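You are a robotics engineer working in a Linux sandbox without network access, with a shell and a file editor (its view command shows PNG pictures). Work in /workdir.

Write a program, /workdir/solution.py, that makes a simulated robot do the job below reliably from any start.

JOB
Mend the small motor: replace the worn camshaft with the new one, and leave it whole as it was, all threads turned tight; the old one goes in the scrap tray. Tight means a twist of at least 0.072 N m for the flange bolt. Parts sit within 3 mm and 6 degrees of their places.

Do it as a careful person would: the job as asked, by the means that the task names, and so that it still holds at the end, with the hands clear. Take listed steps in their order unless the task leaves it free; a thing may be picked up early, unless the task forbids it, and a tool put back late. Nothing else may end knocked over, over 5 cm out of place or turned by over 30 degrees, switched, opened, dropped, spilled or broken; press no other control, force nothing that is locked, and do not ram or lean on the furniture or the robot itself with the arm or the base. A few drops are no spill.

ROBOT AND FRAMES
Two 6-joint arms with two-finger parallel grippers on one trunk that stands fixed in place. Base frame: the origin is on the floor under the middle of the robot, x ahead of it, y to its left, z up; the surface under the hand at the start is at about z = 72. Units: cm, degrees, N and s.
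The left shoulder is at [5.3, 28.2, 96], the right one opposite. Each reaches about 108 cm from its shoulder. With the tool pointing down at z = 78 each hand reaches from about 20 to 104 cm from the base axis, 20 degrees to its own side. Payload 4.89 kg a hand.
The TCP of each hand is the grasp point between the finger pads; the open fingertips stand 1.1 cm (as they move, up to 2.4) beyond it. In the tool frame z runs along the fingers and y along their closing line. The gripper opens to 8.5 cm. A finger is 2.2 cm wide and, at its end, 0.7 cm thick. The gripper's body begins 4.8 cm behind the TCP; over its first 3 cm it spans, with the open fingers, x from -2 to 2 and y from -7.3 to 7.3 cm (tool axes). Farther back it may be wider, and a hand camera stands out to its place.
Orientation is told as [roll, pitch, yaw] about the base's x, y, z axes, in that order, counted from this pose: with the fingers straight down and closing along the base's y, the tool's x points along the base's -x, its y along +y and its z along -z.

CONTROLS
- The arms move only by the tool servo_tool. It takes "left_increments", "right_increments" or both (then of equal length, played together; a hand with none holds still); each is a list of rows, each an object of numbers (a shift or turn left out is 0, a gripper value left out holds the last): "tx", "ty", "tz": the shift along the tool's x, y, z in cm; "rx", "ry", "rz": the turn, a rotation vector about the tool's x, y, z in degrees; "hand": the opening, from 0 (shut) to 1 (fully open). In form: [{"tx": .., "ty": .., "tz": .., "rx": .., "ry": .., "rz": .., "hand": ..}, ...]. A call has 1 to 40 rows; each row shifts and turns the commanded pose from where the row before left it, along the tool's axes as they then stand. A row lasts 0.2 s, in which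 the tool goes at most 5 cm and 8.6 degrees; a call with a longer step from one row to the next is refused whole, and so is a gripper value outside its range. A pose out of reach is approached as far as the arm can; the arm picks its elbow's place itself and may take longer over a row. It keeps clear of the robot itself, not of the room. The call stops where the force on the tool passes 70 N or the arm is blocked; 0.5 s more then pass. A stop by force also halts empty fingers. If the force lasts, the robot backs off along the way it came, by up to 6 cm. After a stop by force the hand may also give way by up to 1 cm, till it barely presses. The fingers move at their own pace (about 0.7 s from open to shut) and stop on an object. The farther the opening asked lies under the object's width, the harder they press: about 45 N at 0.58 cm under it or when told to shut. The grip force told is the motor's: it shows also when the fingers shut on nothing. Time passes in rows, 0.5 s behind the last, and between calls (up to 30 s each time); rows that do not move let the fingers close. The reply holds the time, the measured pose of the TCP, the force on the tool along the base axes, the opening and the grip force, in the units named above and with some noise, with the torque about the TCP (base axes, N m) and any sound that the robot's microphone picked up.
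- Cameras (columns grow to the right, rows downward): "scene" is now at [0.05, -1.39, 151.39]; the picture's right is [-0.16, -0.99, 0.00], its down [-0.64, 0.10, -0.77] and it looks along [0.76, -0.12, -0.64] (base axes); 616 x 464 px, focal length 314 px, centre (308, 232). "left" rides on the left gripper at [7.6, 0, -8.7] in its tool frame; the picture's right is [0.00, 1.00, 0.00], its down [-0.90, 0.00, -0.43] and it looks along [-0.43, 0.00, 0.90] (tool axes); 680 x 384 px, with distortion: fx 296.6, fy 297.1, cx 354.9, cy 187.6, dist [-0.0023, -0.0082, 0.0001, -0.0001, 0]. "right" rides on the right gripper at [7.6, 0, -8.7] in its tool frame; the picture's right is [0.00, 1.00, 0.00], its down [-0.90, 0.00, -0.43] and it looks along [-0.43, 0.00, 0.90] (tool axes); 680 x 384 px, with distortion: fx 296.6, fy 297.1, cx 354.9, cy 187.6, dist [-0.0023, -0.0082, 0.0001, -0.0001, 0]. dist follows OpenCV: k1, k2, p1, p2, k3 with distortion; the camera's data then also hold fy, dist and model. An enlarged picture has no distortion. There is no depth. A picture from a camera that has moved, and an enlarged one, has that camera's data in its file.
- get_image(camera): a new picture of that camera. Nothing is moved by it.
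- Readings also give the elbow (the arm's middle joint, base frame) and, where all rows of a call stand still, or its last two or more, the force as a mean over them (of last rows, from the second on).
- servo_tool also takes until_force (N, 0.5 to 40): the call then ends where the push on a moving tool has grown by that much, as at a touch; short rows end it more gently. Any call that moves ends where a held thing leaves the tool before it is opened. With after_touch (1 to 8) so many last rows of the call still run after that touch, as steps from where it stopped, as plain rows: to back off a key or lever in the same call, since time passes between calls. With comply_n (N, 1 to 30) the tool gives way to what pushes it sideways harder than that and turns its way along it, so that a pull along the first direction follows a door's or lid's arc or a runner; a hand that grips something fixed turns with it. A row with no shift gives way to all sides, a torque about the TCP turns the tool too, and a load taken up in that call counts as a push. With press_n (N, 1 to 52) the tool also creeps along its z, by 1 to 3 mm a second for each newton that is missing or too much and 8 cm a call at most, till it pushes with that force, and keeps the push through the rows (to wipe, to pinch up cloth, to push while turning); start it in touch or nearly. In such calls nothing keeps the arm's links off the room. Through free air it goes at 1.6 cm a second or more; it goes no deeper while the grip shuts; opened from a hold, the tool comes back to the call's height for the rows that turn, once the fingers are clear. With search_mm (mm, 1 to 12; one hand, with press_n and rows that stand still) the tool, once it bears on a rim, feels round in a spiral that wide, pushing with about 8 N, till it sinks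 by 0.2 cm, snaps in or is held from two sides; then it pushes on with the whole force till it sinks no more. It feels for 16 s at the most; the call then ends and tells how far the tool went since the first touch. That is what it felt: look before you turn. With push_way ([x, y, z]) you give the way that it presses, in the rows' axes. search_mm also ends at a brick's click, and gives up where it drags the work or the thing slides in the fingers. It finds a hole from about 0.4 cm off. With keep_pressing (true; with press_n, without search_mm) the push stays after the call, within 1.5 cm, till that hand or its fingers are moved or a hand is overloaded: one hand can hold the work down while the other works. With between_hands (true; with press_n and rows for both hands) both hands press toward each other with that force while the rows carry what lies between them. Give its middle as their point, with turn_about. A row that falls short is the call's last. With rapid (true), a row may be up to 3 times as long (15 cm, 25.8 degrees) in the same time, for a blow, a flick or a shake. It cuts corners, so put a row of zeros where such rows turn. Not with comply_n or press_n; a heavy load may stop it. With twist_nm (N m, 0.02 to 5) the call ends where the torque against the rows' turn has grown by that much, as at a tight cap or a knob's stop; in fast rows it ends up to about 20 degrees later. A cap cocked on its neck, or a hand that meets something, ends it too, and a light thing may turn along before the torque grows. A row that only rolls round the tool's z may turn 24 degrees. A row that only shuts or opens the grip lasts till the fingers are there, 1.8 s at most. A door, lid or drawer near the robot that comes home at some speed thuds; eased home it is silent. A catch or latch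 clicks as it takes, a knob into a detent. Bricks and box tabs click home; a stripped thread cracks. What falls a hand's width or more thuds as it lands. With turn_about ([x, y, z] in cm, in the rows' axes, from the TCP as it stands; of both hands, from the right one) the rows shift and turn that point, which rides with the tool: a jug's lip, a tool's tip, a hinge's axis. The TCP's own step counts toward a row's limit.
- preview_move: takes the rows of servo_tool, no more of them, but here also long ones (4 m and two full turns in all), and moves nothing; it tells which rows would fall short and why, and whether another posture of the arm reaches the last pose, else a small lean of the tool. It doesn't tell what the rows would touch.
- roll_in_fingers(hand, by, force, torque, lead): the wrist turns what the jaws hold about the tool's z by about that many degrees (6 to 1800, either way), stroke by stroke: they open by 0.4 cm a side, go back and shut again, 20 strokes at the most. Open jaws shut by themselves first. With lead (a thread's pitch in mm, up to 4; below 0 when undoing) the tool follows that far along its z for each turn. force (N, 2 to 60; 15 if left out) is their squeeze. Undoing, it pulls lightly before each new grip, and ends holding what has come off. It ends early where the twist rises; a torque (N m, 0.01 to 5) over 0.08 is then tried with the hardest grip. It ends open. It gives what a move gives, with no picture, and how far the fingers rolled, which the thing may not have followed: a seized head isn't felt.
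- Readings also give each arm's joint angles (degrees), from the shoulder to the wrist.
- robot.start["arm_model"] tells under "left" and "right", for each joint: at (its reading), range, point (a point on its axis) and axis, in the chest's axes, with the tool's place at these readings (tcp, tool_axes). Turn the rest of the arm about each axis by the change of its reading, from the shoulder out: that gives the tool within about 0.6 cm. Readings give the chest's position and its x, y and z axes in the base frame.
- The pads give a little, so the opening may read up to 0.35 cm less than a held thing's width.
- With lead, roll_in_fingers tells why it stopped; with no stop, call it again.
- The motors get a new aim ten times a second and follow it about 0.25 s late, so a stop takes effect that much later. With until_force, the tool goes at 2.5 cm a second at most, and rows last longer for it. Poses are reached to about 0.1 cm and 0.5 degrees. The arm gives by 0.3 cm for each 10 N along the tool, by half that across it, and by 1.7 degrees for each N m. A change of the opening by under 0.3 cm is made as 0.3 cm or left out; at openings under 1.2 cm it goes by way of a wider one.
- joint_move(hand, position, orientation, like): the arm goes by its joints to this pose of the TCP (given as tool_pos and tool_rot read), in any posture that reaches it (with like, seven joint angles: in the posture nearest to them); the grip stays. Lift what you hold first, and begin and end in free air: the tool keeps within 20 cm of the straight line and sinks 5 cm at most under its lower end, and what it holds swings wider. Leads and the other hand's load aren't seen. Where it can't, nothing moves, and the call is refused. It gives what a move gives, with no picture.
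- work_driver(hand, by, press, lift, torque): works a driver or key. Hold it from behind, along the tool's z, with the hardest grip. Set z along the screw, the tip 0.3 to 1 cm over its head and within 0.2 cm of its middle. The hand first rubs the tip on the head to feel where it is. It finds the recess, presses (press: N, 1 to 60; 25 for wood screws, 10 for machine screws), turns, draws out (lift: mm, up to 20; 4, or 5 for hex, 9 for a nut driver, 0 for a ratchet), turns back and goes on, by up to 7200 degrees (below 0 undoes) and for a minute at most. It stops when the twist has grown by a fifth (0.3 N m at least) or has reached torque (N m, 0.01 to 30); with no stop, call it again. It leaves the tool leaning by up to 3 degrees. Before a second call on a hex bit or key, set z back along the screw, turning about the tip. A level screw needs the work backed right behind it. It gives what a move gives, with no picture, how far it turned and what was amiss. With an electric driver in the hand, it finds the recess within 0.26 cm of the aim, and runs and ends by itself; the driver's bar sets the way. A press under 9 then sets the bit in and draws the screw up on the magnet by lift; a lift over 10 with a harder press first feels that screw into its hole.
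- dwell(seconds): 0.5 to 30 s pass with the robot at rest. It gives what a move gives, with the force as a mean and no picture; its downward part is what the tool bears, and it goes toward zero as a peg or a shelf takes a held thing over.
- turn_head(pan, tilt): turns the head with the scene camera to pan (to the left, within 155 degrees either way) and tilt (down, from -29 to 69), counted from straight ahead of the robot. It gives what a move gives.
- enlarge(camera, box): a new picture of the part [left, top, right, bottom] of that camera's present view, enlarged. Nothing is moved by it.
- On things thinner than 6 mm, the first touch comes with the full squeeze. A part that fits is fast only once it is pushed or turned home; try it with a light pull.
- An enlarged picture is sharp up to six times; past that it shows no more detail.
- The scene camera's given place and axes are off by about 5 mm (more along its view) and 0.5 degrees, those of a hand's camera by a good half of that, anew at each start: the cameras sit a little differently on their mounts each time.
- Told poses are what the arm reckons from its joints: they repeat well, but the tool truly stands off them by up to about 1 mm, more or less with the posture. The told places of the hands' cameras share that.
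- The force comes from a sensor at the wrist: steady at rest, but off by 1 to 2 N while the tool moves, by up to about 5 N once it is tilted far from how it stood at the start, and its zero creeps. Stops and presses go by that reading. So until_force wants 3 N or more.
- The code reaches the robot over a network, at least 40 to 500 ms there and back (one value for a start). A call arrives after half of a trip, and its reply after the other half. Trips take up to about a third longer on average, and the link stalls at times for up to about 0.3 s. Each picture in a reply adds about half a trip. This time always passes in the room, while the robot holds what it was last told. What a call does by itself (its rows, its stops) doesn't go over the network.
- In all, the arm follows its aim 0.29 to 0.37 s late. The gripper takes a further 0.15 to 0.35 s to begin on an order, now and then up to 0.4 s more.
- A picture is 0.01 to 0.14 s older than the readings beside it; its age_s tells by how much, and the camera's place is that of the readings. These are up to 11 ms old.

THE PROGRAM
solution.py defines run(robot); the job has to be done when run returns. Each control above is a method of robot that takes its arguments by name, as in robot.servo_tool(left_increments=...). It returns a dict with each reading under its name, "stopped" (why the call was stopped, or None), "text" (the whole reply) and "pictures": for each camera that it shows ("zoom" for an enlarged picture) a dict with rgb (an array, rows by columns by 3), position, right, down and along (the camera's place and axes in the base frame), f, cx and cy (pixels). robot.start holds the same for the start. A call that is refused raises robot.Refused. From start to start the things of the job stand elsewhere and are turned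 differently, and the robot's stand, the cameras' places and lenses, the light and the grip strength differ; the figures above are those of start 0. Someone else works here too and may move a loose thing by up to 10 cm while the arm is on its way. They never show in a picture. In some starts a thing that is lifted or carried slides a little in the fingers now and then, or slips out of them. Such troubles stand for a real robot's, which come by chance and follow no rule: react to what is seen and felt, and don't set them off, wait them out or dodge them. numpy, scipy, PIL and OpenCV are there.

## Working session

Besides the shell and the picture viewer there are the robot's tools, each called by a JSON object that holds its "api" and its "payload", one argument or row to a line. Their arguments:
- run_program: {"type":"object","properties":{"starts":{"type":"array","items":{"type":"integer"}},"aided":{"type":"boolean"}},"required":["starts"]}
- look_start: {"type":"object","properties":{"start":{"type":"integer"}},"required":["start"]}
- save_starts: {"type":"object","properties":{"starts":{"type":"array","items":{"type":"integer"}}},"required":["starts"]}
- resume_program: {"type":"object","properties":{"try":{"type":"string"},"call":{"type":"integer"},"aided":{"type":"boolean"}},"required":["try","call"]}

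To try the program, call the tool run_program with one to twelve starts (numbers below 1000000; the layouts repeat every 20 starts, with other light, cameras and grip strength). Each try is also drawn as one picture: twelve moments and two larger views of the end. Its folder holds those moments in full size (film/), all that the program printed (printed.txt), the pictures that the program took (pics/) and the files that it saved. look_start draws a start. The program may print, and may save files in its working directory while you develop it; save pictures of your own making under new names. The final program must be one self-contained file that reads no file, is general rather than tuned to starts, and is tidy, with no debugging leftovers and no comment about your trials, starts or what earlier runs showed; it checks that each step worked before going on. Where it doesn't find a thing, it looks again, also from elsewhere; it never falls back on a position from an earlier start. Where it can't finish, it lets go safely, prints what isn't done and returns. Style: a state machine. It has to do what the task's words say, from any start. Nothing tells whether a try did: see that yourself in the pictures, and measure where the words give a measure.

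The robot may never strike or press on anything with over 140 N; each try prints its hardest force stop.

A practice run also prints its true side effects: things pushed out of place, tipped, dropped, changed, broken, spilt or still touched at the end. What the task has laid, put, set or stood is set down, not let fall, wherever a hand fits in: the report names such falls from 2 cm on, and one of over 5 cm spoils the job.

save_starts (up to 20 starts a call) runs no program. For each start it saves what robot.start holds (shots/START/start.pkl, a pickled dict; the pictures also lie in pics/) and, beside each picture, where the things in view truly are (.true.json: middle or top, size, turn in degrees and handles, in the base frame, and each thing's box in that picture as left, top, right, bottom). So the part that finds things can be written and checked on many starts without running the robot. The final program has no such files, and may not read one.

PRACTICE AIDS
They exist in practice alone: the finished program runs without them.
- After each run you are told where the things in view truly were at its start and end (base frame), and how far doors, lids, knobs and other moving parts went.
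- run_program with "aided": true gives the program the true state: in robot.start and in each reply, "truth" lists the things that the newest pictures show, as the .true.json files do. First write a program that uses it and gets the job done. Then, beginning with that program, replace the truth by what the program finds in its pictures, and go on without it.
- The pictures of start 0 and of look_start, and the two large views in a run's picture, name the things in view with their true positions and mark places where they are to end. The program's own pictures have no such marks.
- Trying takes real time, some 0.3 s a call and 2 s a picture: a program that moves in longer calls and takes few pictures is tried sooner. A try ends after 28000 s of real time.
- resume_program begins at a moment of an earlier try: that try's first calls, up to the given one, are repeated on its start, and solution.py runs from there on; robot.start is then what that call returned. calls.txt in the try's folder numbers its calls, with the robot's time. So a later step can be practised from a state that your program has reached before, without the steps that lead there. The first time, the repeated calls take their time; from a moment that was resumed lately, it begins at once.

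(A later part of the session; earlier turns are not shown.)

```bash
cd /workdir && cat src/e_job.py
```

```text
# ------------------------------------------------------------------ the job

BENCH_HEIGHT = 72
BENCH = -MOTOR_HEIGHT - BOARD_HEIGHT    # in the motor's frame, like the spots to park parts on
PARKING_SPOTS = {COVER: [(1.7, 22.5, -MOTOR_HEIGHT), (-20, 20, BENCH)],
                 STRAY: [(0, 20, -MOTOR_HEIGHT), (-20, 20, BENCH)],
                 COLLAR: [(-21, -8, BENCH), (-21, 0, BENCH)],
                 WORN: [(-17, -30, BENCH), (-25, -30, BENCH)],
                 NEW: [(-17, -20, BENCH), (-25, -20, BENCH)]}
ATTEMPTS = 8


class State(Enum):
    """The steps in their order; each is done by the method of Repair that bears its name."""
    SURVEY = 'find the motor, the new camshaft and the scrap tray'
    CALIBRATE = 'measure the motor with the hand cameras'
    UNDO_BOLT = 'undo the bolts'
    REMOVE_COVER = 'take off the cover'
    REMOVE_COLLAR = 'take off the thrust collar'
    SCRAP_WORN = 'lay the worn camshaft in the scrap tray'
    FIT_NEW = 'fit the new camshaft'
    FIT_COLLAR = 'put the thrust collar back'
    FIT_COVER = 'put the cover back'
    TIGHTEN_BOLT = 'tighten the bolts'
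    WITHDRAW = 'take the hands clear'


class Repair:
    """The state machine, with what is known of the workplace."""

    def __init__(self, robot):
        self.rig = Rig(robot)
        self.troubles = (Trouble, robot.Refused)
        self.left, self.right = Hand(self.rig, 'left'), Hand(self.rig, 'right')
        self.motor = posed([0, 0, BENCH_HEIGHT - BENCH])
        self.tray = None
        self.parking = {}
        self.places = defaultdict(list)     # where each part may be, the likeliest first
        self.falls = {}                     # where a part has left the fingers
        self.tried = []                     # the grips tried since one last held
        self.bolts = []                     # still to be undone, or to be tightened

    def run(self):
        state, failures = State.SURVEY, Counter()
        while state:
            try:
                state = getattr(self, state.name.lower())()
            except self.troubles as trouble:
                print(f'Trying to {state.value}: {trouble}.')
                failures[state] += 1
                self.attempt(self.free_hands)
                if failures[state] >= ATTEMPTS or isinstance(trouble, Lost):
                    return self.give_up(state)
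                if state is State.REMOVE_COVER and isinstance(trouble, Stuck):
                    state, self.bolts = State.UNDO_BOLT, list(BOLT_HEADS)
        print('The motor is mended.')

    def attempt(self, action, *arguments):
        try:
            action(*arguments)
        except self.troubles as trouble:
            print(f'Making safe: {trouble}.')

    def give_up(self, state):
        self.attempt(self.withdraw)
        steps = [step.value for step in State]
        print(f'Not done: {"; ".join(steps[steps.index(state.value):-1]) or state.value}.')

    # ---- states

    def survey(self):
        self.withdraw()
        for x, y in ((75, 0), (75, 35), (75, -35), (45, 0), (100, 0)):
            guess = posed([x, y, BENCH_HEIGHT - BENCH])
            view = self.rig.gaze(guess, 25)
            guess, _ = search([view], COVER_MODEL, guess, 22, 0.3, spread(179, 4))
            view = self.rig.gaze(guess, 12)
            self.motor, score = search([view], COVER_MODEL, guess, 2, 0.15, spread(5, 1))
            if score > 0.44:
                break
        else:
            raise Trouble('the motor is not to be seen')
        board = levelled(self.motor, self.board)
        view = self.rig.gaze(board, 33)
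        self.find_tray(view, raised(board, TRAY_HEIGHT), 40, 0.6, spread(89, 4))
        self.places[NEW] = [search([view], YELLOW_GEAR, raised(board, NEW.foot), 35, 0.3)[0]]
        for part, spots in PARKING_SPOTS.items():
            spots = [compose(self.motor, posed(spot, 0, (-part.repose, 0))) for spot in spots]
            crowding = [max(clutter(view, spot, 0.7 * part.radius), 0.1) for spot in spots]
            self.parking[part] = raised(spots[np.argmin(crowding)], part.foot)
        return State.CALIBRATE

    def calibrate(self):
        for hand in (self.right, self.left):
            views, fingers = [], []
            for swing, offset in ((0, (0, 0, 14)), (110, (2, 2, 9.5)), (-110, (2, -3, 9.5))):
                point = self.motor[:3] + offset
                self.travel(hand, point, hand.heading(point) + swing)
                views.append(hand.look(self.motor, 20))
                fingers.append([(moved(outline, hand.axes, hand.read('tool_pos')), cue)
                                for outline, cue in finger_model(hand.read('finger_gap'))])
            mount, motor, score = calibrate_mount(views, fingers, self.motor)
            if score < 0.5:
                raise Trouble(f'the {hand.side} camera does not show the motor clearly')
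            self.places[NEW][0][:2] += (motor - self.motor)[:2]
            hand.mount, self.motor = mount, motor
        self.bolts = list(BOLT_HEADS)
        return State.UNDO_BOLT

    def undo_bolt(self):
        head, rise = self.next_bolt()
        spanner = Spanner(self.left, head)
        spanner.run(360 * max(THREAD_LENGTH - rise, 0) / THREAD_PITCH + 180)
        for _ in range(5):
            if spanner.is_free():
                break
            spanner.stroke(300)
        else:
            raise Trouble('a bolt does not come free')
        spanner.let_go()
        self.bolts.pop(0)
        return State.UNDO_BOLT if self.bolts else State.REMOVE_COVER

    def remove_cover(self):
        self.expect(COVER, self.motor, likeliest=False)
        self.take(self.left, COVER, self.find(self.left, COVER))
        self.park(self.left)
        return State.REMOVE_COLLAR

    def remove_collar(self):
        self.motor = self.measure(self.right, CASE, self.motor)
        self.expect(COLLAR, raised(self.cam_seat, COLLAR_SEAT), likeliest=False)
        self.take(self.right, COLLAR, self.find(self.right, COLLAR))
        self.park(self.right)
        return State.SCRAP_WORN

    def scrap_worn(self):
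        hand = self.right
        self.find_tray(self.overlook(hand, self.tray), self.tray, 12, 0.3, spread(30, 3))
        self.expect(WORN, self.cam_seat, likeliest=False)
        self.take(hand, WORN, self.find(hand, WORN))

        # The camshaft is tipped away from the motor till it lies on its gear and foot.
        aside = toward(self.tray[3] + 90)
        aside *= np.sign(aside @ (self.tray - self.motor)[:3])
        pitch = -np.degrees(np.arcsin(attitude(hand.grasp)[2, 0]))
        lying = posed(self.tray[:3] + 2.8 * aside + 1.7 * UP, bearing(aside) + 180 * (pitch > 5),
                      (55 - abs(pitch)) * np.cross(UP, aside))
        self.expect(WORN, compose(lying, inverse(hand.grasp)))
        self.lift(hand)
        hand.move(hand.pose_at([self.tray[0] - 6, self.tray[1], hand.pose[2]], 0), pace=2)
        hand.move(raised(lying, 11), pace=2)
        hand.move(raised(lying, 2.5), pace=2)
        self.lower(hand, 4)
        self.release(hand)
        hand.move(backed(hand.pose, 4), gap=3.5, pace=1.5)
        hand.move(raised(hand.pose, 8))
        if tray_filling(self.overlook(hand, self.tray), self.tray) < 0.04:
            raise Trouble('the worn camshaft is not in the tray')
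        return State.FIT_NEW

    def fit_new(self):
        hand = self.right
        self.motor = self.measure(hand, CASE, self.motor)
        seat = self.cam_seat
        mark = levelled(self.motor, seat[2])
        for swing in (0, 25, -25):
            self.travel(hand, levelled(seat, self.clearance + 2), seat[3] + swing)
            dot, score = search([hand.look(mark, 4)], CRANK_DOT, mark, 2, 0.03)
            if score > 0.7:
                break
        else:
            raise Trouble('the red dot on the crank gear is not to be seen')
        self.install(hand, NEW, posed(seat, bearing(dot - seat)))
        return State.FIT_COLLAR

    def fit_collar(self):
        seat = raised(self.cam_seat, COLLAR_SEAT)
        seat[:2] = self.measure(self.right, NEW, self.cam_seat)[:2]
        self.install(self.right, COLLAR, seat)
        return State.FIT_COVER

    def fit_cover(self):
        if COVER not in self.falls and apart(self.places[COVER][0], self.motor) > CASE.radius:
            self.motor = self.measure(self.left, CASE, self.motor)
        self.motor = self.install(self.left, COVER, self.motor)
        self.bolts = list(BOLT_HEADS)
        return State.TIGHTEN_BOLT

    def tighten_bolt(self):
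        head, rise = self.next_bolt()
        spanner = Spanner(self.left, head)
        free_run = np.clip(rise - 0.05, 0, THREAD_LENGTH - 0.04)
        spanner.run(-360 * free_run / THREAD_PITCH, twist_nm=0.14)
        for _ in range(5):
            if spanner.stroke(-300, pace=4, twist_nm=0.08) and spanner.is_tight():
                break
        else:
            raise Trouble('a bolt does not get tight')
        spanner.let_go()
        if self.next_bolt()[1] > 0.2:
            raise Trouble('a bolt has jammed short of its seat')
        self.bolts.pop(0)
        return State.TIGHTEN_BOLT if self.bolts else State.WITHDRAW

    def withdraw(self):
        for hand in (self.left, self.right):
            self.send_home(hand)

    # ---- where things are

    @property
    def board(self):
        return self.motor[2] - MOTOR_HEIGHT

    @property
    def clearance(self):
        """The height at which empty fingers pass over the motor."""
        return self.motor[2] + CRANK_TOP + 1

    @property
    def cam_seat(self):
        point = at(self.motor, CAM_SEAT)
        return posed(point, bearing(self.motor[:3] - point))

    def spares(self, part):
        """The new camshaft's place, as long as it stands by while another part is wanted."""
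        place = self.places[NEW][0]
        return [place] if part is not NEW and apart(place, self.motor) > CASE.radius else []

    def obstacles(self, part):
        """Points on the sides of what may stand in the way of a hand that goes for a part."""
        tops = [placed(MOTOR_SKYLINE, self.motor), placed(TRAY_MODEL[0][0], self.tray)]
        tops += [placed(CAM_SKYLINE, spare) for spare in self.spares(part)]
        tops += [placed(COVER_SKYLINE, self.motor)] if part is STRAY else []
        return np.vstack([np.vstack(tops)[:, :3] - drop * UP for drop in range(16)])

    def expect(self, part, place, likeliest=True):
        others = [known for known in self.places[part] if apart(known, place) > 1]
        self.places[part] = [place] + others if likeliest else others + [place]

    def find_tray(self, view, guess, span, grain, yaws):
        tray, score = search([view], TRAY_MODEL, guess, span, grain, yaws)
        if score < 0.7:
            raise Trouble('the scrap tray is not to be seen')
        self.tray = tray

    def overlook(self, hand, place, swing=0):
        """A wide picture from high over a place."""
        yaw = hand.heading(place) + swing
        self.travel(hand, levelled(place, self.clearance + 7)[:3] - 3 * toward(yaw), yaw)
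        return hand.look(place, 30)

    def two_views(self, hand, part, guess, z):
        """Two pictures of the top of a part's likely place, with the fingertips at level z."""
        yaw = bearing(-attitude(guess)[:, 2]) if slant(guess) > 20 else hand.heading(guess)
        views = []
        for swing in (-50, 50):
            self.travel(hand, levelled(guess, z), yaw + swing, max(part.opening, 0.7 * part.radius))
            views.append(hand.look(guess, part.radius))
        return views

    def inspect(self, hand, part, guess):
        """The place of a part near the guess, from a close look; None if it is not there."""
        obstacles = self.obstacles(part)
        for _ in range(3):
            z = guess[2] + part.hover
            if np.any((apart(obstacles.T, guess) < 10) & (obstacles[:, 2] > z - 1)):
                z = max(z, self.clearance)
            place, score = locate(self.two_views(hand, part, guess, z), part, guess)
            if score < part.least:
                break
            if apart(place, guess) < 1.2 and slant(place - guess) < 3:
                return place
            guess = place
        return None

    def measure(self, hand, part, guess):
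        place = self.inspect(hand, part, guess)
        if place is None:
            raise Trouble(f'the {part.name} is not to be seen where it should be')
        return place

    def is_decoy(self, part, place):
        """Whether what looks like a part at a place would be another of its kind."""
        return (any(apart(place, spare) < 3 for spare in self.spares(part))
                or part is NEW and apart(place, self.tray) < 8
                or part is STRAY and place[2] > self.motor[2] and slant(place) < 45)

    def in_range(self, hand, place):
        """Whether a hand may search there; tall things stand behind and beside the board."""
        x, y, _ = at(inverse(self.motor), place)
        return x < 22 and -45 < y < 39 and hand.reaches(place)

    def candidates(self, hand, part, views, centre, span):
        """The places round a centre where the views show most of a part's likeness."""
        floor = self.board - BOARD_HEIGHT / 2
        centre = posed(levelled(centre, floor + part.foot), self.motor[3])
        for place, _ in matches(views, guess=centre, span=span, **part.sketch):
            if self.in_range(hand, place) and not self.is_decoy(part, place):
                yield place

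    def sightings(self, hand, part):
        """Whatever proves to be a part, seen from safely high up, outward from its last place."""
        last = levelled(self.falls.get(part, self.places[part][0]), self.board)
        shifts = sorted(product(spread(18, 18), repeat=2), key=np.linalg.norm)
        centres = [last + posed([x, y, 0]) for x, y in shifts]
        centres = [centre for centre in centres if self.in_range(hand, centre)]
        checked = []
        for centre, swing in product(centres, (0, 120, -120)):
            overview = self.overlook(hand, centre, swing)
            for spot in islice(self.candidates(hand, part, [overview], centre, 14), 3):
                if all(apart(spot, other) > 1.5 or slant(spot - other) > 30 for other in checked):
                    checked.append(spot)
                    views = self.two_views(hand, part, spot, self.clearance + 5)
                    guess = next(self.candidates(hand, part, views, spot, part.radius), spot)
                    place, score = locate(views, part, guess)
                    if score > 0.9 * part.least:
                        yield place

    def find(self, hand, part):
        known = [place for place in self.places[part]
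                 if apart(place, self.falls.get(part, place)) < 8]
        for guess in chain(known, self.sightings(hand, part)):
            place = self.inspect(hand, part, guess)
            if place is not None and not self.is_decoy(part, place):
                self.falls.pop(part, None)
                self.expect(part, place)
                return place
        raise Lost(f'the {part.name} is not to be found')

    def next_bolt(self):
        """The head of the bolt whose turn it is, and how far it stands over its seat."""
        seat = posed(at(self.motor, self.bolts[0]))
        head = self.inspect(self.left, BOLT, seat)
        if head is None:
            self.restore_bolt(self.measure(self.left, HOLE, levelled(seat, self.motor[2])))
            head = self.measure(self.left, BOLT, seat)
        return head, head[2] - seat[2]

    # ---- moving and handling

    def send_home(self, hand):
        if np.linalg.norm((hand.pose - hand.rest)[:3]) > 2:
            hand.rise(self.clearance + 2)
            hand.move(hand.rest)

    def travel(self, hand, point, yaw, gap=FULL_GAP):
        """Take an empty hand to a point, over the motor and with the other hand out of the way."""
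        self.send_home(self.right if hand is self.left else self.left)
        if np.linalg.norm(hand.pose[:3] - point[:3]) < 2:
            hand.move(hand.pose_at(point, yaw), gap)
            return
        hand.rise(self.clearance)
        hand.move(hand.pose_at(levelled(point, max(point[2], self.clearance)), yaw), gap)
        if point[2] < self.clearance:
            hand.approach(hand.pose_at(point, yaw))

    def strain(self, hand, pose, obstacles):
        """How awkward a pose is, by its slant, the turn of the wrist, the reach and the room."""
        way, twist = (pose, backed(pose, 3.5)), abs(wrap(pose[3] - hand.heading(pose)))
        return (slant(pose) ** 2 / 30 + (twist / 80) ** 4 + 20 * max(0, twist - WRIST_LIMIT)
                + 100 * max(0, *(hand.stretch(step) - ARM_SPAN for step in way))
                + 150 * max(0, *(0.8 - room(step, obstacles) for step in way)))

    def best_grip(self, hand, part, place):
        """The hand's pose to take a part: as square and easy as may be, and unlike those tried."""
        def cost(grasp):
            pose = compose(place, grasp)
            likeness = sum(np.cos(np.radians(pose[3] - other[3])) ** 4
                           for other in self.tried if slant(pose - other) < 25)
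            return (self.strain(hand, pose, obstacles) + slant(grasp) ** 2 / 60
                    + 25 * (not part.is_square(grasp)) + 120 * likeness)

        obstacles = self.obstacles(part)
        return compose(place, min(part.grasps(place), key=cost))

    def easiest(self, hand, places):
        """That one of some places, alike but for their yaw, which suits the loaded hand best."""
        obstacles = self.obstacles(hand.load)
        obstacles = obstacles[apart(obstacles.T, places[0]) > 3.5]
        strains = [self.strain(hand, compose(place, hand.grasp), obstacles) for place in places]
        return places[np.argmin(strains)]

    def take(self, hand, part, place):
        """Grip a part and ease it off its rest."""
        pose = self.best_grip(hand, part, place)
        ready = backed(pose, part.depth + part.top + 1)
        hand.move(levelled(ready, hand.pose[2]), gap=part.opening)
        self.tried.append(pose)
        hand.approach(ready)
        hand.settle(ready)
        model, grain, _ = part.seen_as(place).passes[-1]
        _, score = search([hand.look(place, part.radius)], model, place, 0.25, grain)
        if score < 0.75 * part.least:
            self.tried.clear()
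            raise Trouble(f'the {part.name} is no longer where it was')
        hand.approach(backed(pose, 0.5), pace=0.4, touch=5)
        if hand.move(pose, pace=0.08, touch=3):
            hand.move(levelled(pose, hand.pose[2] + 0.02))
        hand.grip(0)
        if not hand.holds(part):
            raise Trouble(f'the fingers have missed the {part.name}')
        self.tried.clear()
        pose[2:] = hand.pose[2:]
        hand.load, hand.grasp = part, compose(inverse(place), pose)
        if hand.move(compose(raised(backed(place, 1), 2), hand.grasp), pace=0.25, touch=15):
            hand.move(pose, pace=0.25, touch=15)
            self.release(hand)
            raise Stuck(f'the {part.name} does not come up')

    def take_squarely(self, hand, part, place):
        """Take a part so that it can be fitted; one that lies awkwardly is first put aside."""
        for _ in range(3):
            self.take(hand, part, place)
            if part.is_square(hand.grasp) and slant(place) <= part.repose + part.askew:
                return
            self.park(hand)
            place = self.find(hand, part)
        raise Trouble(f'the {part.name} cannot be taken squarely')

    def lift(self, hand):
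        part = hand.load
        z = max(hand.pose[2], self.motor[2] + part.carry - part.depth)
        hand.move(levelled(hand.pose, z), pace=1.5)

    def carry(self, hand, place, height):
        """Bring the held part to a height over a place.  Returns the pose that puts it there."""
        pose = compose(place, hand.grasp)
        self.expect(hand.load, place)
        self.lift(hand)
        hand.move(levelled(pose, max(hand.pose[2], pose[2] + height)), pace=2)
        hand.move(raised(pose, height), pace=2)
        return pose

    def release(self, hand):
        part, hand.load = hand.load, None
        hand.grip(part.opening)

    def park(self, hand):
        """Put the held part on its parking spot, turned as suits the hand."""
        part, spot = hand.load, self.parking[hand.load]
        spot = self.easiest(hand, [posed(spot, spot[3] + yaw - part.turns[0], spot[4:])
                                   for yaw in part.turns])
        self.carry(hand, spot, 2)
        if part is NEW:
            self.plumb(hand, raised(spot, 2))
        self.lower(hand, 4)
        self.release(hand)
        self.places[part] = [spot]
        hand.move(raised(hand.pose, part.depth + part.top + 2), pace=1.5)

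    def plumb(self, hand, place):
        """Bring the held part upright by sight; it may have swung between the fingers."""
        part = hand.load
        for _ in range(3):
            seen, score = refine([hand.look(place, part.radius)], part, place, 5)
            if score < 0.75 * part.least or slant(seen) < 2:
                return
            hand.grasp = compose(inverse(posed(seen, place[3], seen[4:])), hand.pose)
            hand.move(compose(place, hand.grasp), pace=1)

    def lower(self, hand, most):
        """Let the held part down till something bears it."""
        if not hand.move(raised(hand.pose, -most), pace=0.15, touch=3.5):
            raise Trouble(f'nothing bears the {hand.load.name}')

    def held_place(self, hand):
        """Where the held part is seen; it may have slid down between the fingers."""
        guess = compose(hand.pose, inverse(hand.grasp))
        if slant(hand.pose) > 20:       # the camera does not show its height then
            return guess
        model, grain, _ = hand.load.seen_as(guess).passes[-1]
        view = hand.look(guess, hand.load.radius)
        return search([view], model, guess, 0.09, grain, spread(2, 1), spread(1, 0.08) - 0.6)[0]

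    def feel_in(self, hand, seat):
        """Lower the held part into its seat, feeling round where it sticks, and let it go."""
        part = hand.load
        pose = self.carry(hand, seat, part.lead)
        hand.settle(raised(pose, part.lead))
        down = (-UP @ hand.axes).tolist()
        for _ in range(4):
            hand.move(raised(pose, -0.8), pace=0.2, touch=part.push)
            if self.held_place(hand)[2] < seat[2] + 0.35:
                break
            hand.play(STILL, press_n=part.push + 3, search_mm=3, push_way=down)
            hand.play(WIGGLE, press_n=part.push, push_way=down)
            pose[:2] = hand.pose[:2]
        else:
            raise Trouble(f'the {part.name} does not go into its seat')
        self.release(hand)
        hand.move(levelled(hand.pose, self.clearance), pace=1.5)

    def install(self, hand, part, seat):
        """Put a part in its seat.  Returns the place where it is then seen."""
        place = self.find(hand, part)
        try:
            self.take_squarely(hand, part, place)
            self.feel_in(hand, seat)
        except Stuck:
            if not part.is_home(place, seat):
                raise
        place = self.measure(hand, part, seat)
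        self.places[part] = [place]
        if not part.is_home(place, seat):
            raise Trouble(f'the {part.name} is not home in its seat')
        return place

    def restore_bolt(self, hole):
        """Fetch a bolt that has left the cover and stand it in its hole."""
        hand = self.left
        halfway = posed(hole + (self.parking[COVER] - self.motor) / 2)
        self.expect(STRAY, halfway, likeliest=False)
        self.take_squarely(hand, STRAY, self.find(hand, STRAY))
        seats = [posed(raised(hole, 2.4), yaw) for yaw in STRAY.turns]
        self.feel_in(hand, self.easiest(hand, seats))
        del self.places[STRAY]

    def free_hands(self):
        """After a trouble: set down what is still held, note where a lost part fell, and open."""
        self.rig.call('dwell', seconds=1.5)
        for hand in (self.left, self.right):
            if hand.load and hand.holds(hand.load):
                self.attempt(self.park, hand)
            if hand.load and hand.holds(hand.load):
                self.attempt(self.lower, hand, hand.pose[2] - BENCH_HEIGHT)
            if hand.load:
                self.falls[hand.load] = posed(hand.pose)
                self.release(hand)
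            elif hand.read('grasp_force') > 5:
                hand.grip(min(float(hand.read('finger_gap')) + 1, FULL_GAP))


def run(robot):
    Repair(robot).run()
```

```bash
cd /workdir && cat dev/build.sh dev/trace.py dev/inject.py dev/hook_all.py dev/rec.py dev/sub.py; ls runs | tail -30; ls runs/023_start41
```

```text
cd /workdir; cat src/[a-e]_*.py "$@" > solution.py; python3 -c "import solution" && wc -l solution.py


# ======== dev tracing (not part of the final program)
import builtins, traceback, time
_L=[None,None,None]
def _log(*a):
    builtins.print('[%.0f]'%_L[1].rig.reading['clock'],*a,file=_L[0]); _L[0].flush()
def _f(v,n=2): return '['+' '.join('%g'%x for x in np.round(np.array(v,float).ravel(),n))+']'
def print(*a): builtins.print(*a); _log('PRINT',*a)
def _wrap(obj,name,fn):
    old=obj[name] if isinstance(obj,dict) else getattr(obj,name)
    def new(*a,**k): return fn(old,*a,**k)
    if isinstance(obj,dict): obj[name]=new
    else: setattr(obj,name,new)
def _truth(part,p):
    key={'bolt':'bolt','stray bolt':'bolt','cover':'cover','collar':'collar','worn camshaft':'worn','new camshaft':'new cam'}.get(part.name,'zzz')
    ts=[t for t in (_L[2] or []) if key in t['name'] and 'centre' in t]
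    if not ts: return ''
    t=min(ts,key=lambda t:apart(t['centre'],p)); off={'bolt':(0,0,2.45),'cover':(-1.0,-.1,.2),'collar':(0,0,.3)}.get(key,(0,0,1.53))
    q=posed(t['centre'],t['yaw'],p[4:]); q[:3]=at(q,off); d=(p-q)[:4]; d[3]={'bolt':wrap(d[3],60),'cover':wrap(d[3]-90),'collar':0}.get(key,wrap(d[3]))
    return 'err'+_f(d)+' tilt %s'%t.get('tilt')
def _locate(old,views,part,guess):
    t=time.process_time(); p,s=old(views,part,guess); _log('LOCATE',part.name,_f(p),'d',_f(p-guess),'score %.2f'%s,_truth(part,p),'%.1fs'%(time.process_time()-t)); return p,s
def _search(old,*a,**k):
    import sys
    r=old(*a,**k); c=sys._getframe(2).f_code.co_name
    ld=_L[1].left.load or _L[1].right.load
    if c not in('refine','calibrate_mount'): _log('SEARCH',c,_f(r[0]),'d',_f((r[0]-a[2])[:4]),'score %.2f'%r[1],_truth(ld,r[0]) if ld else '')
    return r
def _refine(old,views,part,g,sway):
    import sys
    p,s=old(views,part,g,sway)
    if sys._getframe(2).f_code.co_name!='locate': _log('REFINE',_f(p),'score %.2f'%s,_truth(part,p))
    return p,s
def _best(old,j,h,part,place):
    p=old(j,h,part,place); g=compose(inverse(place),p); _log('GRIP',_f(p,1),'pitch %.0f room %.1f stretch %.1f'%(-np.degrees(np.arcsin(attitude(g)[2,0])),room(p,j.obstacles(part)),h.stretch(p))); return p
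_wrap(globals(),'refine',_refine); _wrap(Repair,'best_grip',_best)
def _val(n):
    def f(old,*a,**k):
        r=old(*a,**k); _log(n,*[_f(x) for x in (r if isinstance(r,tuple) else [r])]); return r
    return f
def _play(old,h,rows,**k):
    import sys
    fr=sys._getframe(2)
    while fr.f_code.co_name in('_inject','new'): fr=fr.f_back
    c=fr.f_code.co_name+'<'+fr.f_back.f_code.co_name
    try: return old(h,rows,**k)
    finally:
        r=h.rig.reading; extra=[l for l in r['text'].split('\n') if not l.startswith(('left_','right_','clock','chest','head pan','left joints','right joints'))]
        _log('  ',h.side[0],c,len(rows),_f(h.pose[:3]),_f(h.pose[3:],1),'F',_f(h.read('force')),'T',h.read('wrist_torque')[2],'gap',h.read('finger_gap'),k or '',' | '.join(extra)[:110].replace('the force on the tool changed by as much as was asked','force').split('; the commanded')[0])
def _state(n):
    def f(old,s): _log('==',n); return old(s)
    return f
_wrap(globals(),'locate',_locate); _wrap(globals(),'search',_search); _wrap(Hand,'play',_play)
for _n in ('calibrate_mount','clutter','tray_filling'): _wrap(globals(),_n,_val(_n))
for _s in State: _wrap(Repair,_s.name.lower(),_state(_s.name))
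class _Spy:
    def __init__(s,r): s._r=r
    def __getattr__(s,n):
        a=getattr(s._r,n)
        if n not in('get_image','enlarge'): return a
        def f(**k):
            r=a(**k); _L[2]=r.get('truth'); return r
        return f
def _hook(job): pass
def run(robot):
    _L[0]=open('log.txt','w'); _L[1]=Repair(_Spy(robot)); _hook(_L[1])
    try: _L[1].run()
    except Exception: print(traceback.format_exc()[-700:])
    _log('END')


# ======== dev: injected drops
_DROP={}
def _inject(old,h,rows,**k):
    if h.load in _DROP and 'press_n' not in k:
        rows=[dict(r) for r in rows]
        for i,r in enumerate(rows):
            _DROP[h.load]-=np.linalg.norm([r.get(a,0) for a in('tx','ty','tz')])
            if _DROP[h.load]<0:
                del _DROP[h.load]; r['hand']=min(1,(h.load.width+2)/8.5); rows=rows[:i+2]+STILL; _log('INJECT'); break
    return old(h,rows,**k)
_wrap(Hand,'play',_inject)
def _hook(job):
    rnd=np.random.default_rng(int(abs(job.rig.reading['pictures']['scene']['rgb'].astype(float).sum()))%10**9); U=rnd.uniform
    plan={'fit_cover':(COVER,U(6,42))}
    if U()<.7: plan['scrap_worn']=(WORN,U(8,34))
    if U()<.8: plan['fit_new']=(NEW,U(6,32))
    if U()<.35: plan['remove_collar']=(COLLAR,U(8,28))
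    elif U()<.6: plan['fit_collar']=(COLLAR,U(10,40))
    def arm(n):
        def f(old,s):
            _DROP.clear()
            if n in plan: p,d=plan.pop(n); _DROP[p]=d; _log('ARM',n,round(d,1))
            return old(s)
        return f
    for n in list(plan): _wrap(Repair,n,arm(n))
    def check(old,s):
        s.next_bolt(); s.bolts.pop(0)
        return State.TIGHTEN_BOLT if s.bolts else State.WITHDRAW
    _wrap(Repair,'tighten_bolt',check)
ATTEMPTS=5
import sys,re
run,s,pat=sys.argv[1:4]; n=int(sys.argv[4]) if len(sys.argv)>4 else 30; skip=int(sys.argv[5]) if len(sys.argv)>5 else 0
L=open(f'/workdir/runs/{run}_start{s}/log.txt').read().split('\n'); i=next(k for k,l in enumerate(L) if pat in l)
out=[]; low=[]
for k in range(i,len(L)):
    l=L[k]
    if 'LOCATE open case' in l or 'find_tray' in l or '] == ' in l: continue
    if re.match(r'\[\d+\]    [lr] ',l) and not ('stopped' in l or 'heard' in l or (k+1<len(L) and 'PRINT' in L[k+1])): continue
    m=re.search(r'LOCATE.*score ([-\d.]+)',l)
    if m and float(m[1])<(.4 if 'collar' in l or 'cover' in l else .22): low.append(m[1]); continue
    if low: out.append('   low '+' '.join(low)); low=[]
    l=re.sub(r" d \[[^\]]*\]| T [-\d.]+|Trying to [a-z ]*: |\(\w+ hand\)| [\d.]+s$|_inject<new \d+ |'until_force': |shaft",'',l)
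    l=re.sub(r'(\d\.\d)\d',r'\1',l.split('score')[0])+''.join(l.partition('score')[1:])
    out.append(re.sub(' +',' ',l)[:150])
print('---',s); print('\n'.join(out[skip:skip+n]))
def sub(f,a,b):
    s=open(f).read(); assert s.count(a)==1,(f,a,s.count(a)); open(f,'w').write(s.replace(a,b))
def between(f,a,b,new):
    s=open(f).read(); i=s.index(a); j=s.index(b,i) if b else len(s); open(f,'w').write(s[:i]+new+s[j:])
A='/workdir/src/a_head.py'; B='/workdir/src/b_vision.py'; C='/workdir/src/c_parts.py'; D='/workdir/src/d_hand.py'; E='/workdir/src/e_job.py'; T='/workdir/dev/trace.py'
019_start104
020_start104
021_start60
021_start61
021_start62
021_start63
021_start64
021_start74
021_start75
021_start79
022_start60
022_start61
022_start62
022_start63
022_start64
022_start74
022_start75
022_start79
023_start40
023_start41
023_start42
023_start43
023_start44
023_start45
023_start46
023_start47
023_start52
023_start53
023_start55
023_start59
calls.txt
film
film.png
log.txt
pics
printed.txt
solution.py
```

```bash
cd /workdir && for s in 41 45 59 43 53; do echo "=== $s"; cat runs/023_start$s/printed.txt | cut -c1-200; done; tail -5 runs/023_start41/log.txt | cut -c1-200; tail -3 runs/023_start41/calls.txt | cut -c1-200
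```

```text
=== 41
Trying to take off the thrust collar: the collar slipped out of the fingers.
Trying to lay the worn camshaft in the scrap tray: the worn camshaft slipped out of the fingers.
Trying to lay the worn camshaft in the scrap tray: the worn camshaft is no longer where it was.
Trying to lay the worn camshaft in the scrap tray: the worn camshaft is no longer where it was.
Trying to lay the worn camshaft in the scrap tray: the worn camshaft is no longer where it was.
=== 45
Trying to lay the worn camshaft in the scrap tray: the worn camshaft slipped out of the fingers.
Trying to lay the worn camshaft in the scrap tray: something is in the way of the right hand.
Trying to lay the worn camshaft in the scrap tray: something is in the way of the right hand.
Trying to lay the worn camshaft in the scrap tray: the worn camshaft is no longer where it was.
Trying to lay the worn camshaft in the scrap tray: something is in the way of the right hand.
Not done: lay the worn camshaft in the scrap tray; fit the new camshaft; put the thrust collar back; put the cover back; tighten the bolts.
=== 59
Trying to lay the worn camshaft in the scrap tray: the worn camshaft slipped out of the fingers.
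Trying to lay the worn camshaft in the scrap tray: the fingers have missed the worn camshaft.
Trying to lay the worn camshaft in the scrap tray: something is in the way of the right hand.
Trying to lay the worn camshaft in the scrap tray: something is in the way of the right hand.
Trying to lay the worn camshaft in the scrap tray: the worn camshaft is no longer where it was.
Not done: lay the worn camshaft in the scrap tray; fit the new camshaft; put the thrust collar back; put the cover back; tighten the bolts.
=== 43
Trying to take off the thrust collar: the collar slipped out of the fingers.
Trying to take off the thrust collar: the collar is not to be found.
Not done: take off the thrust collar; lay the worn camshaft in the scrap tray; fit the new camshaft; put the thrust collar back; put the cover back; tighten the bolts.
=== 53
Trying to take off the thrust collar: the collar slipped out of the fingers.
Trying to take off the thrust collar: the right hand was stopped: stopped in row 13 (left hand): the force on the tool passed its limit at 86 N (the readings are from after the stop) (hand on the othe
Trying to take off the thrust collar: the right hand was stopped: stopped in row 5 (left hand): the force on the tool passed its limit at 86 N (the readings are from after the stop) (hand on the other
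Trying to take off the thrust collar: the right hand was stopped: stopped in row 25 (right hand): the arm was blocked (hand on the other arm); the commanded pose is now the measured one.
Trying to take off the thrust collar: the right hand was stopped: stopped in row 2 (right hand): the arm was blocked (hand on the other arm); the commanded pose is now the measured one.
Not done: take off the thrust collar; lay the worn camshaft in the scrap tray; fit the new camshaft; put the thrust collar back; put the cover back; tighten the bolts.
[2134] LOCATE worn camshaft [67.14 -30.61 78.07 -108.14 -103.91 13.08] d [0.1 0.13 0.45 -15.51 -0.34 -0.19] score 0.36 err[3.26 -31.08 2.36 36.86] tilt 63 2.3s
[2134] GRIP [67 -29.1 76.8 -94.4 -42.1 23.7] pitch 60 room 0.1 stretch 68.0
[2140]    r move<take 12 [68.28 -26.83 85.06] [-94.2 -42.1 23.6] F [0.5 0.8 0.7] T 0.02 gap 2.56  
[2143]    r move<approach 12 [68.25 -26.82 79.1] [-94.7 -41.9 24] F [0.2 0.8 1.4] T 0.04 gap 2.56 {'until_force': 8} 
[2144]    r look<take 2 [68.25 -26.82 79.12] [-94.7 -41.9 24] F [0.4 0.7 1.1] T 0.03 gap 2.56  
793 2143.3 s servo_tool
794 2144.4 s servo_tool
795 2144.5 s enlarge
```

```bash
cd /workdir && python3 dev/rec.py 023 45 INJECT 45; python3 dev/rec.py 023 59 INJECT 45
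```

```text
--- 45
[700] INJECT
[704] r move<scrap_worn 13 [78.3 -16.4 94.8] [21.2 0.1 0] F [-0.2 0.7 -0.1] gap 3.3 heard: thud
[704] PRINT the worn cam slipped out of the fingers.
   low 0.16
[766] LOCATE worn cam [71.1 -18.6 82.9 18.1 0 0] score 0.22 err[-3.56 -7.31 5.29 3.1] tilt 63
   low 0.04 0.12
[853] LOCATE worn cam [74.8 -9.8 77.1 36.0 -65.2 9.6] score 0.38 err[-0.02 0.06 0.4 21.03] tilt 63
[876] LOCATE worn cam [74.9 -9.9 76.9 38.4 -63.4 9.0] score 0.37 err[0 0.02 0.21 23.48] tilt 63
[876] GRIP [75.8 -8.1 77.1 -119.3 -15.9 -34.9] pitch 60 room -1.1 stretch 58.1
[889] r move<approach 27 [73.9 -7.4 83.7] [-119.3 -15.9 -34.6] F [-1.1 -2.7 2.3] gap 2.6 {8} stopped in row 22 : force
[889] PRINT something is in the way of the right hand.
[916] LOCATE worn cam [74.9 -9.8 76.9 37.1 -62.9 9] score 0.36 err[0.01 0.05 0.19 22.18] tilt 63
[916] GRIP [74.9 -8.2 77 -88.4 -22.7 13.4] pitch 40 room -1.9 stretch 77.0
[927] r move<approach 26 [75.7 -6.7 84.5] [-88.5 -22.7 13.7] F [-0.1 -0.9 0.7] gap 2.6 {8} stopped in row 20 : force
[927] PRINT something is in the way of the right hand.
[953] LOCATE worn cam [74.8 -9.8 76.8 35.3 -62.4 9.4] score 0.40 err[-0.04 0.07 0.04 20.35] tilt 63
[953] GRIP [75.4 -8 76.8 -106.3 -6.1 -13.1] pitch 60 room -1.5 stretch 62.5
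[968] SEARCH take [74.9 -10.0 76.8 35.3 -62.4 9.4] score 0.06 
[968] PRINT the worn cam is no longer where it was.
[994] LOCATE worn cam [74.8 -9.8 76.9 37.5 -63.4 8.9] score 0.37 err[-0 0.04 0.21 22.56] tilt 63
[994] GRIP [75.8 -8.1 77.1 -119.7 -16.3 -35.6] pitch 60 room -1.1 stretch 58.0
[1006] r move<approach 27 [73.8 -7.2 84.0] [-119.5 -16 -35.8] F [-1.7 -2.4 3.3] gap 2.5 {8} stopped in row 21 : force
[1006] PRINT something is in the way of the right hand.
[1018] r move<send_home 18 [54.9 -37.9 103.8] [0 0 -0.4] F [-0.3 1.1 -0.4] gap 2.5 
[1018] PRINT Not done: lay the worn cam in the scrap tray; fit the new cam; put the thrust collar back; put the cover back; tighten the bolts.
[1018] END

--- 59
[696] INJECT
[700] r move<scrap_worn 14 [74.0 -23.2 94.8] [15.3 0.3 0.1] F [-0.1 0.6 -0.2] gap 3.3 heard: thud
[700] PRINT the worn cam slipped out of the fingers.
   low 0.13
[752] LOCATE worn cam [68.0 -20.8 76.6 -91.3 20.3 -10.8] score 0.22 err[-2.53 4.16 -1.77 22.68] tilt 101
   low 0.04 0.11 0.17 0.15 0.19 0.20 0.04 0.15
[989] LOCATE worn cam [60.8 -27.1 81.3 -51.7 -6.0 -89.6] score 0.31 err[-8.51 -2.71 4.31 62.3] tilt 101
[1010] LOCATE worn cam [59.3 -24.8 81.5 80.6 2.9 -103.4] score 0.36 err[-10.07 -0.32 4.95 -165.37] tilt 101
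[1028] LOCATE worn cam [58.7 -24.9 82.2 124.4 2.0 -104.1] score 0.37 err[-10.69 -0.38 5.6 -121.52] tilt 101
[1028] GRIP [57.3 -25 80.9 1.6 -2.4 -44.2] pitch 60 room 3.4 stretch 27.8
[1039] SEARCH take [58.5 -24.6 82.2 124.4 2.0 -104.1] score 0.25 
[1051] r grip<take 1 [57.2 -25.0 80.8] [1.9 -2.3 -44.3] F [-0.6 1.5 1.1] gap 0.0 
[1051] PRINT the fingers have missed the worn cam.
[1077] LOCATE worn cam [58.7 -24.5 81.4 58.7 7.2 -104.9] score 0.34 err[-10.64 0.05 4.83 172.78] tilt 101
[1091] LOCATE worn cam [58.4 -26.2 82.1 113.2 3.6 -106.1] score 0.33 err[-10.99 -1.71 5.55 -132.8] tilt 101
[1106] LOCATE worn cam [58.4 -25.5 82.6 233.8 -0.2 -105.6] score 0.39 err[-11.01 -1.01 6.03 -12.17] tilt 101
   low 0.04 0.16 0.12
[1183] LOCATE worn cam [67.8 -21.0 77.1 -36.1 17.7 -7.3] score 0.22 err[-2.9 3.87 -1.27 77.86] tilt 101
   low 0.16 0.12 0.16 0.03
[1311] LOCATE worn cam [67.0 -20.4 77.7 -62.9 31.9 8.3] score 0.26 err[-4.03 4.9 -0.58 51.02] tilt 101
   low 0.21 0.17 0.04 0.03 0.04
[1480] LOCATE worn cam [34.6 -26.0 73.4 -77.7 -0.1 80.0] score 0.27 err[-37.75 -1.52 -3.82 36.29] tilt 101
[1511] LOCATE worn cam [35.3 -26.7 72.9 -60.3 -1.2 102.2] score 0.47 err[-37.03 -2.22 -3.71 53.64] tilt 101
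[1533] LOCATE worn cam [35.4 -26.6 72.9 -221.1 -0.1 104.6] score 0.47 err[-36.97 -2.11 -3.66 -107.18] tilt 101
[1533] GRIP [36.8 -26.1 72.1 -161.4 38.3 67.4] pitch 40 room 0.8 stretch 50.2
[1543] r move<approach 16 [39.7 -27.7 76.3] [-161.2 38 67.1] F [3.2 2.6 -0.3] gap 2.5 {8} stopped in row 11 : force
[1543] PRINT something is in the way of the right hand.
[1582] LOCATE worn cam [35.4 -26.6 72.6 -311.3 1.1 103.4] score 0.45 err[-36.99 -2.13 -3.98 162.66] tilt 101
[1582] GRIP [36.9 -27.3 71.6 172.8 -38.3 44.3] pitch 60 room 2.6 stretch 49.4
[1599] r move<approach 15 [39.1 -25.3 73.8] [173.2 -38.3 44.4] F [2.1 1.4 4.6] gap 2.6 {8} stopped in row 15 : force
[1599] PRINT something is in the way of the right hand.
[1637] LOCATE worn cam [35.4 -26.0 73.0 -284.7 1.3 104.1] score 0.45 err[-36.9 -1.49 -3.55 -170.77] tilt 101
[1637] GRIP [37 -26.3 71.8 177.2 -12.9 44.3] pitch 60 room 4.9 stretch 45.1
[1658] SEARCH take [35.3 -25.8 73.0 -284.7 1.3 104.1] score 0.06 
[1658] PRINT the worn cam is no longer where it was.
[1681] r move<send_home 25 [55.0 -37.9 104.0] [0.2 -0.2 0.2] F [-1 0.1 0.3] gap 2.5 
[1681] PRINT Not done: lay the worn cam in the scrap tray; fit the new cam; put the thrust collar back; put the cover back; tighten the bolts.
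[1681] END
```

```bash
cd /workdir; python3 dev/rec.py 023 41 "ARM scrap" 50; python3 dev/rec.py 023 53 INJECT 20; grep -n "stopped in row 13" -B6 runs/023_start53/log.txt | head -20 | cut -c1-200
```

```text
--- 41
[672] ARM scrap_worn 15.7
[690] LOCATE worn cam [69.0 6.1 84.4 76.2 0 0] score 0.55 err[-0.08 -0.04 0.06 0.29] tilt 0
[690] GRIP [69 6.2 85.3 76.3 0 0] pitch -0 room 1.6 stretch 70.0
[700] SEARCH take [69.0 6.0 84.4 76.2 0 0] score 0.44 
[712] INJECT
[714] r move<scrap_worn 8 [71.4 -2.6 94.9] [48.8 0.1 0] F [-0.1 -0.1 0.7] gap 3.4 
[714] PRINT the worn cam slipped out of the fingers.
[739] LOCATE worn cam [62.4 -1.1 76.7 -134.2 8.3 -60.7] score 0.30 err[0.04 0.02 -0.08 10.77] tilt 63
[759] LOCATE worn cam [62.5 -1.1 76.7 9.7 8.6 -61.2] score 0.29 err[0.15 0.05 -0.09 154.78] tilt 63
[771] LOCATE worn cam [65.3 -12.5 80.3 10.2 0 0] score 0.61 err[1.67 -11.55 2.71 155.2] tilt 63
[794] LOCATE worn cam [65.4 -12.5 80.2 9.8 0 0] score 0.62 err[1.73 -11.55 2.63 154.86] tilt 63
[811] LOCATE worn cam [68.9 6.2 77.1 -99.9 0 0] score 0.22 err[5.25 7.27 -0.53 45.08] tilt 63
[843] LOCATE worn cam [69.0 5.9 77.4 -13.0 0 0] score 0.23 err[5.31 6.99 -0.22 131.95] tilt 63
[864] LOCATE worn cam [69.4 5.6 76.1 136.6 -12.1 -6.7] score 0.24 err[5.92 6.29 -1.48 -78.35] tilt 63
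   low 0.12 0.09
[933] LOCATE worn cam [69.1 6.0 76.9 -280.3 0 0] score 0.26 err[5.4 7.03 -0.71 -135.36] tilt 63
[963] LOCATE worn cam [62.4 -1.1 76.7 -135.5 8.0 -60.7] score 0.26 err[0.08 0.01 -0.11 9.45] tilt 63
[979] LOCATE worn cam [62.2 -1.1 76.9 8.8 8.7 -64.2] score 0.26 err[-0.05 0.01 0.2 153.84] tilt 63
[996] LOCATE worn cam [62.4 -1.1 76.5 -129.7 7.7 -53.4] score 0.33 err[-0.06 -0.01 -0.44 15.26] tilt 63
[1014] LOCATE worn cam [62.4 -1.1 76.7 -126.8 7.8 -60.4] score 0.29 err[0.06 0.03 -0.13 18.11] tilt 63
[1040] LOCATE worn cam [62.2 -1.2 77.2 12.7 5.8 -74.6] score 0.23 err[0.04 -0.15 0.77 157.74] tilt 63
[1057] LOCATE worn cam [70.1 5.7 76.6 133.1 -8.5 -18.9] score 0.26 err[6.97 6.51 -0.92 -81.9] tilt 63
   low 0.18
[1102] LOCATE worn cam [62.2 -1.1 76.9 -157.2 9.0 -61.7] score 0.27 err[-0.13 0.04 0.13 -12.21] tilt 63
   low 0.17 0.04 0.16
[1220] LOCATE worn cam [67.3 -12.0 77.0 134.0 0 0] score 0.23 err[3.68 -11.06 -0.61 -80.93] tilt 63
   low 0.12 0.04 0.13 0.14 0.15 0.07 0.10 0.13 0.08
[1482] LOCATE worn cam [70.0 18.6 84.0 19.1 -78.8 -0.3] score 0.51 err[6.32 18.19 7.67 164.11] tilt 63
   low 0.16 0.10 0.10
[1572] LOCATE worn cam [89.9 -15.2 76.9 37.7 -3.0 -76.5] score 0.22 
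   low 0.10
[1623] LOCATE worn cam [90.0 -15.9 76.0 28.6 0.7 -74.7] score 0.22 
[1659] LOCATE worn cam [74.2 -9.9 85.8 -1.4 5.9 -78.5] score 0.22 
[1677] LOCATE worn cam [74.5 2.7 76.6 -186.2 -57.7 -40.6] score 0.23 err[11.68 2.57 0.08 -41.28] tilt 63
   low 0.17 0.10 0.07 0.06 0.12 0.18 0.20
[1869] LOCATE worn cam [68.2 -12.2 77.6 102.5 -2.0 -13.5] score 0.23 err[4.88 -11.32 0.02 -112.46] tilt 63
   low 0.17
[1918] LOCATE worn cam [64.2 -29.4 83.8 -138.3 -79.5 -1.5] score 0.25 
[1936] LOCATE worn cam [64.5 -33.4 79.5 103.8 -81.2 12.3] score 0.29 
[1961] LOCATE worn cam [66.6 -31.4 78.0 36.7 -95.7 12.0] score 0.34 
[1980] LOCATE worn cam [68.2 -30.9 78.4 -52.3 -101.5 13.0] score 0.33 
[1992] LOCATE worn cam [67.1 -30.6 78.1 -92.6 -103.2 13.3] score 0.38 
[1992] GRIP [67.3 -29.2 76.8 -96.6 -43.1 10.2] pitch 60 room 0.5 stretch 62.2
[2003] SEARCH take [67.3 -30.5 78.1 -92.6 -103.2 13.3] score 0.01 
[2003] PRINT the worn cam is no longer where it was.
[2037] LOCATE worn cam [67.1 -30.6 78.0 -30.6 -103.4 13.3] score 0.37 err[3.28 -31.11 2.36 114.35] tilt 63
[2037] GRIP [67.2 -29.2 76.7 -96.3 -43.1 12] pitch 60 room 0.6 stretch 63.1
[2049] SEARCH take [67.4 -30.5 78.0 -30.6 -103.4 13.3] score 0.01 
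[2049] PRINT the worn cam is no longer where it was.
[2085] LOCATE worn cam [67.0 -30.7 77.6 -92.6 -103.5 13.2] score 0.38 err[3.16 -31.21 1.9 52.38] tilt 63
--- 53
[638] INJECT
[640] r move<carry 7 [62.0 4.9 93.0] [59.1 -0.1 0.3] F [0 0.2 -0.2] gap 4.4 
[640] PRINT the collar slipped out of the fingers.
   low 0.26 0.28 0.21 0.27 0.33 0.32 0.08 0.33 0.32 0.08 0.13 0.10 0.03 0.07 0.02 0.06 0.08 0.14 0.18 0.21 0.24 0.10 0.24 0.13 0.21 0.25 0.32 0.20 0.13 0.33 0.13 0.27 0.29 0.28 0.27 0.36 0.11 0.05 0.08 0.01 0.05 0.03 0.12 0.14 0.14 0.13 0.08
[1373] r move<travel 15 [57.2 31.5 99.3] [23.3 8.7 -7.6] F [-0.3 -0.1 -2.5] gap 3.6 right hand out of reach, approached as far as the arm can: row 13 
[1373] PRINT the right hand was stopped: stopped in row 13 : the force on the tool passed its limit at 86 N (the readings are from after the stop) (ha
[1378] r move<travel 10 [58.5 27.4 98.7] [17.7 2.3 -13.3] F [-0.3 -0.5 -1.1] gap 8.5 stops so far: 2, the hardest at 86 N | stopped in row 5 : the for
[1378] PRINT the right hand was stopped: stopped in row 5 : the force on the tool passed its limit at 86 N (the readings are from after the stop) (han
   low 0.29 0.29 0.21 0.38 0.32 0.33 0.33 0.31 0.10 0.09 0.14 0.03 0.02 0.08 0.10 0.08 0.20 0.21 0.21 0.11 0.17 0.17 0.13 0.24 0.32 0.22 0.08 0.34 0.13
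[1832] r move<travel 25 [61.3 26.9 105] [-73 6.6 -8.3] F [0.1 -1.6 1.3] gap 8.4 stops so far: 3, the hardest at 86 N | stopped in row 25 : the arm was
[1832] PRINT the right hand was stopped: stopped in row 25 : the arm was blocked (hand on the other arm); the commanded pose is now the measured one.
   low 0.28 0.31 0.19 0.10 0.30 0.30 0.33 0.29 0.08 0.11 0.03 0.08 0.02 0.02 0.07 0.18 0.21 0.27 0.12 0.21 0.12 0.25 0.34 0.21 0.13 0.13 0.27 0.29 0.20 0.33 0.35 0.08 0.05 0.14 0.05 0.03 0.10 0.17
[2454] r look<two_views 2 [54.9 32.8 101.8] [3 10.2 -10.2] F [-0.5 0.7 1.6] gap 3.6 stops so far: 4, the hardest at 86 N | stopped in row 2 : the arm 
[2454] PRINT the right hand was stopped: stopped in row 2 : the arm was blocked (hand on the other arm); the commanded pose is now the measured one.
[2462] r move<send_home 24 [54.9 -38.0 104.0] [0.1 0.1 0] F [-0.3 0.2 0.6] gap 3.6 stops so far: 4, the hardest at 86 N
[2462] PRINT Not done: take off the thrust collar; lay the worn cam in the scrap tray; fit the new cam; put the thrust collar back; put the cover back
[2462] END

561-[1361]    r move<travel 15 [56.9 23.72 98.06] [-6.9 -0.4 -0.2] F [-0.5 -0.2 -0.3] T -0.01 gap 3.64  
562-[1363]    r look<two_views 2 [56.9 23.72 98.04] [-6.9 -0.4 -0.2] F [-0.3 0.1 -0.3] T -0.01 gap 3.64  
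563-[1367]    r move<travel 16 [56.89 23.71 98.01] [93 0.1 0] F [-0.3 0.1 -0.1] T 0.0 gap 3.64  
564-[1369]    r look<two_views 2 [56.89 23.71 98.01] [93 0.1 0] F [-0.6 0.4 -0.1] T 0.0 gap 3.64  
565-[1369] LOCATE collar [58.54 21.08 84.66 -0.02 0 0] d [-0.62 0.17 -0.42 0 0 0] score 0.08 err[-15.46 6.38 6.16 0] tilt 180 0.2s
566-[1373]    r move<travel 15 [57.29 31.56 99.31] [23.3 8.7 -7.6] F [-0.3 -0.1 -2.5] T -0.01 gap 3.64  right hand out of reach, approached as far as the arm can: row 13 (row 13: the arm would meet th
567:[1373] PRINT Trying to take off the thrust collar: the right hand was stopped: stopped in row 13 (left hand): the force on the tool passed its limit at 86 N (the readings are from after the stop) 
```

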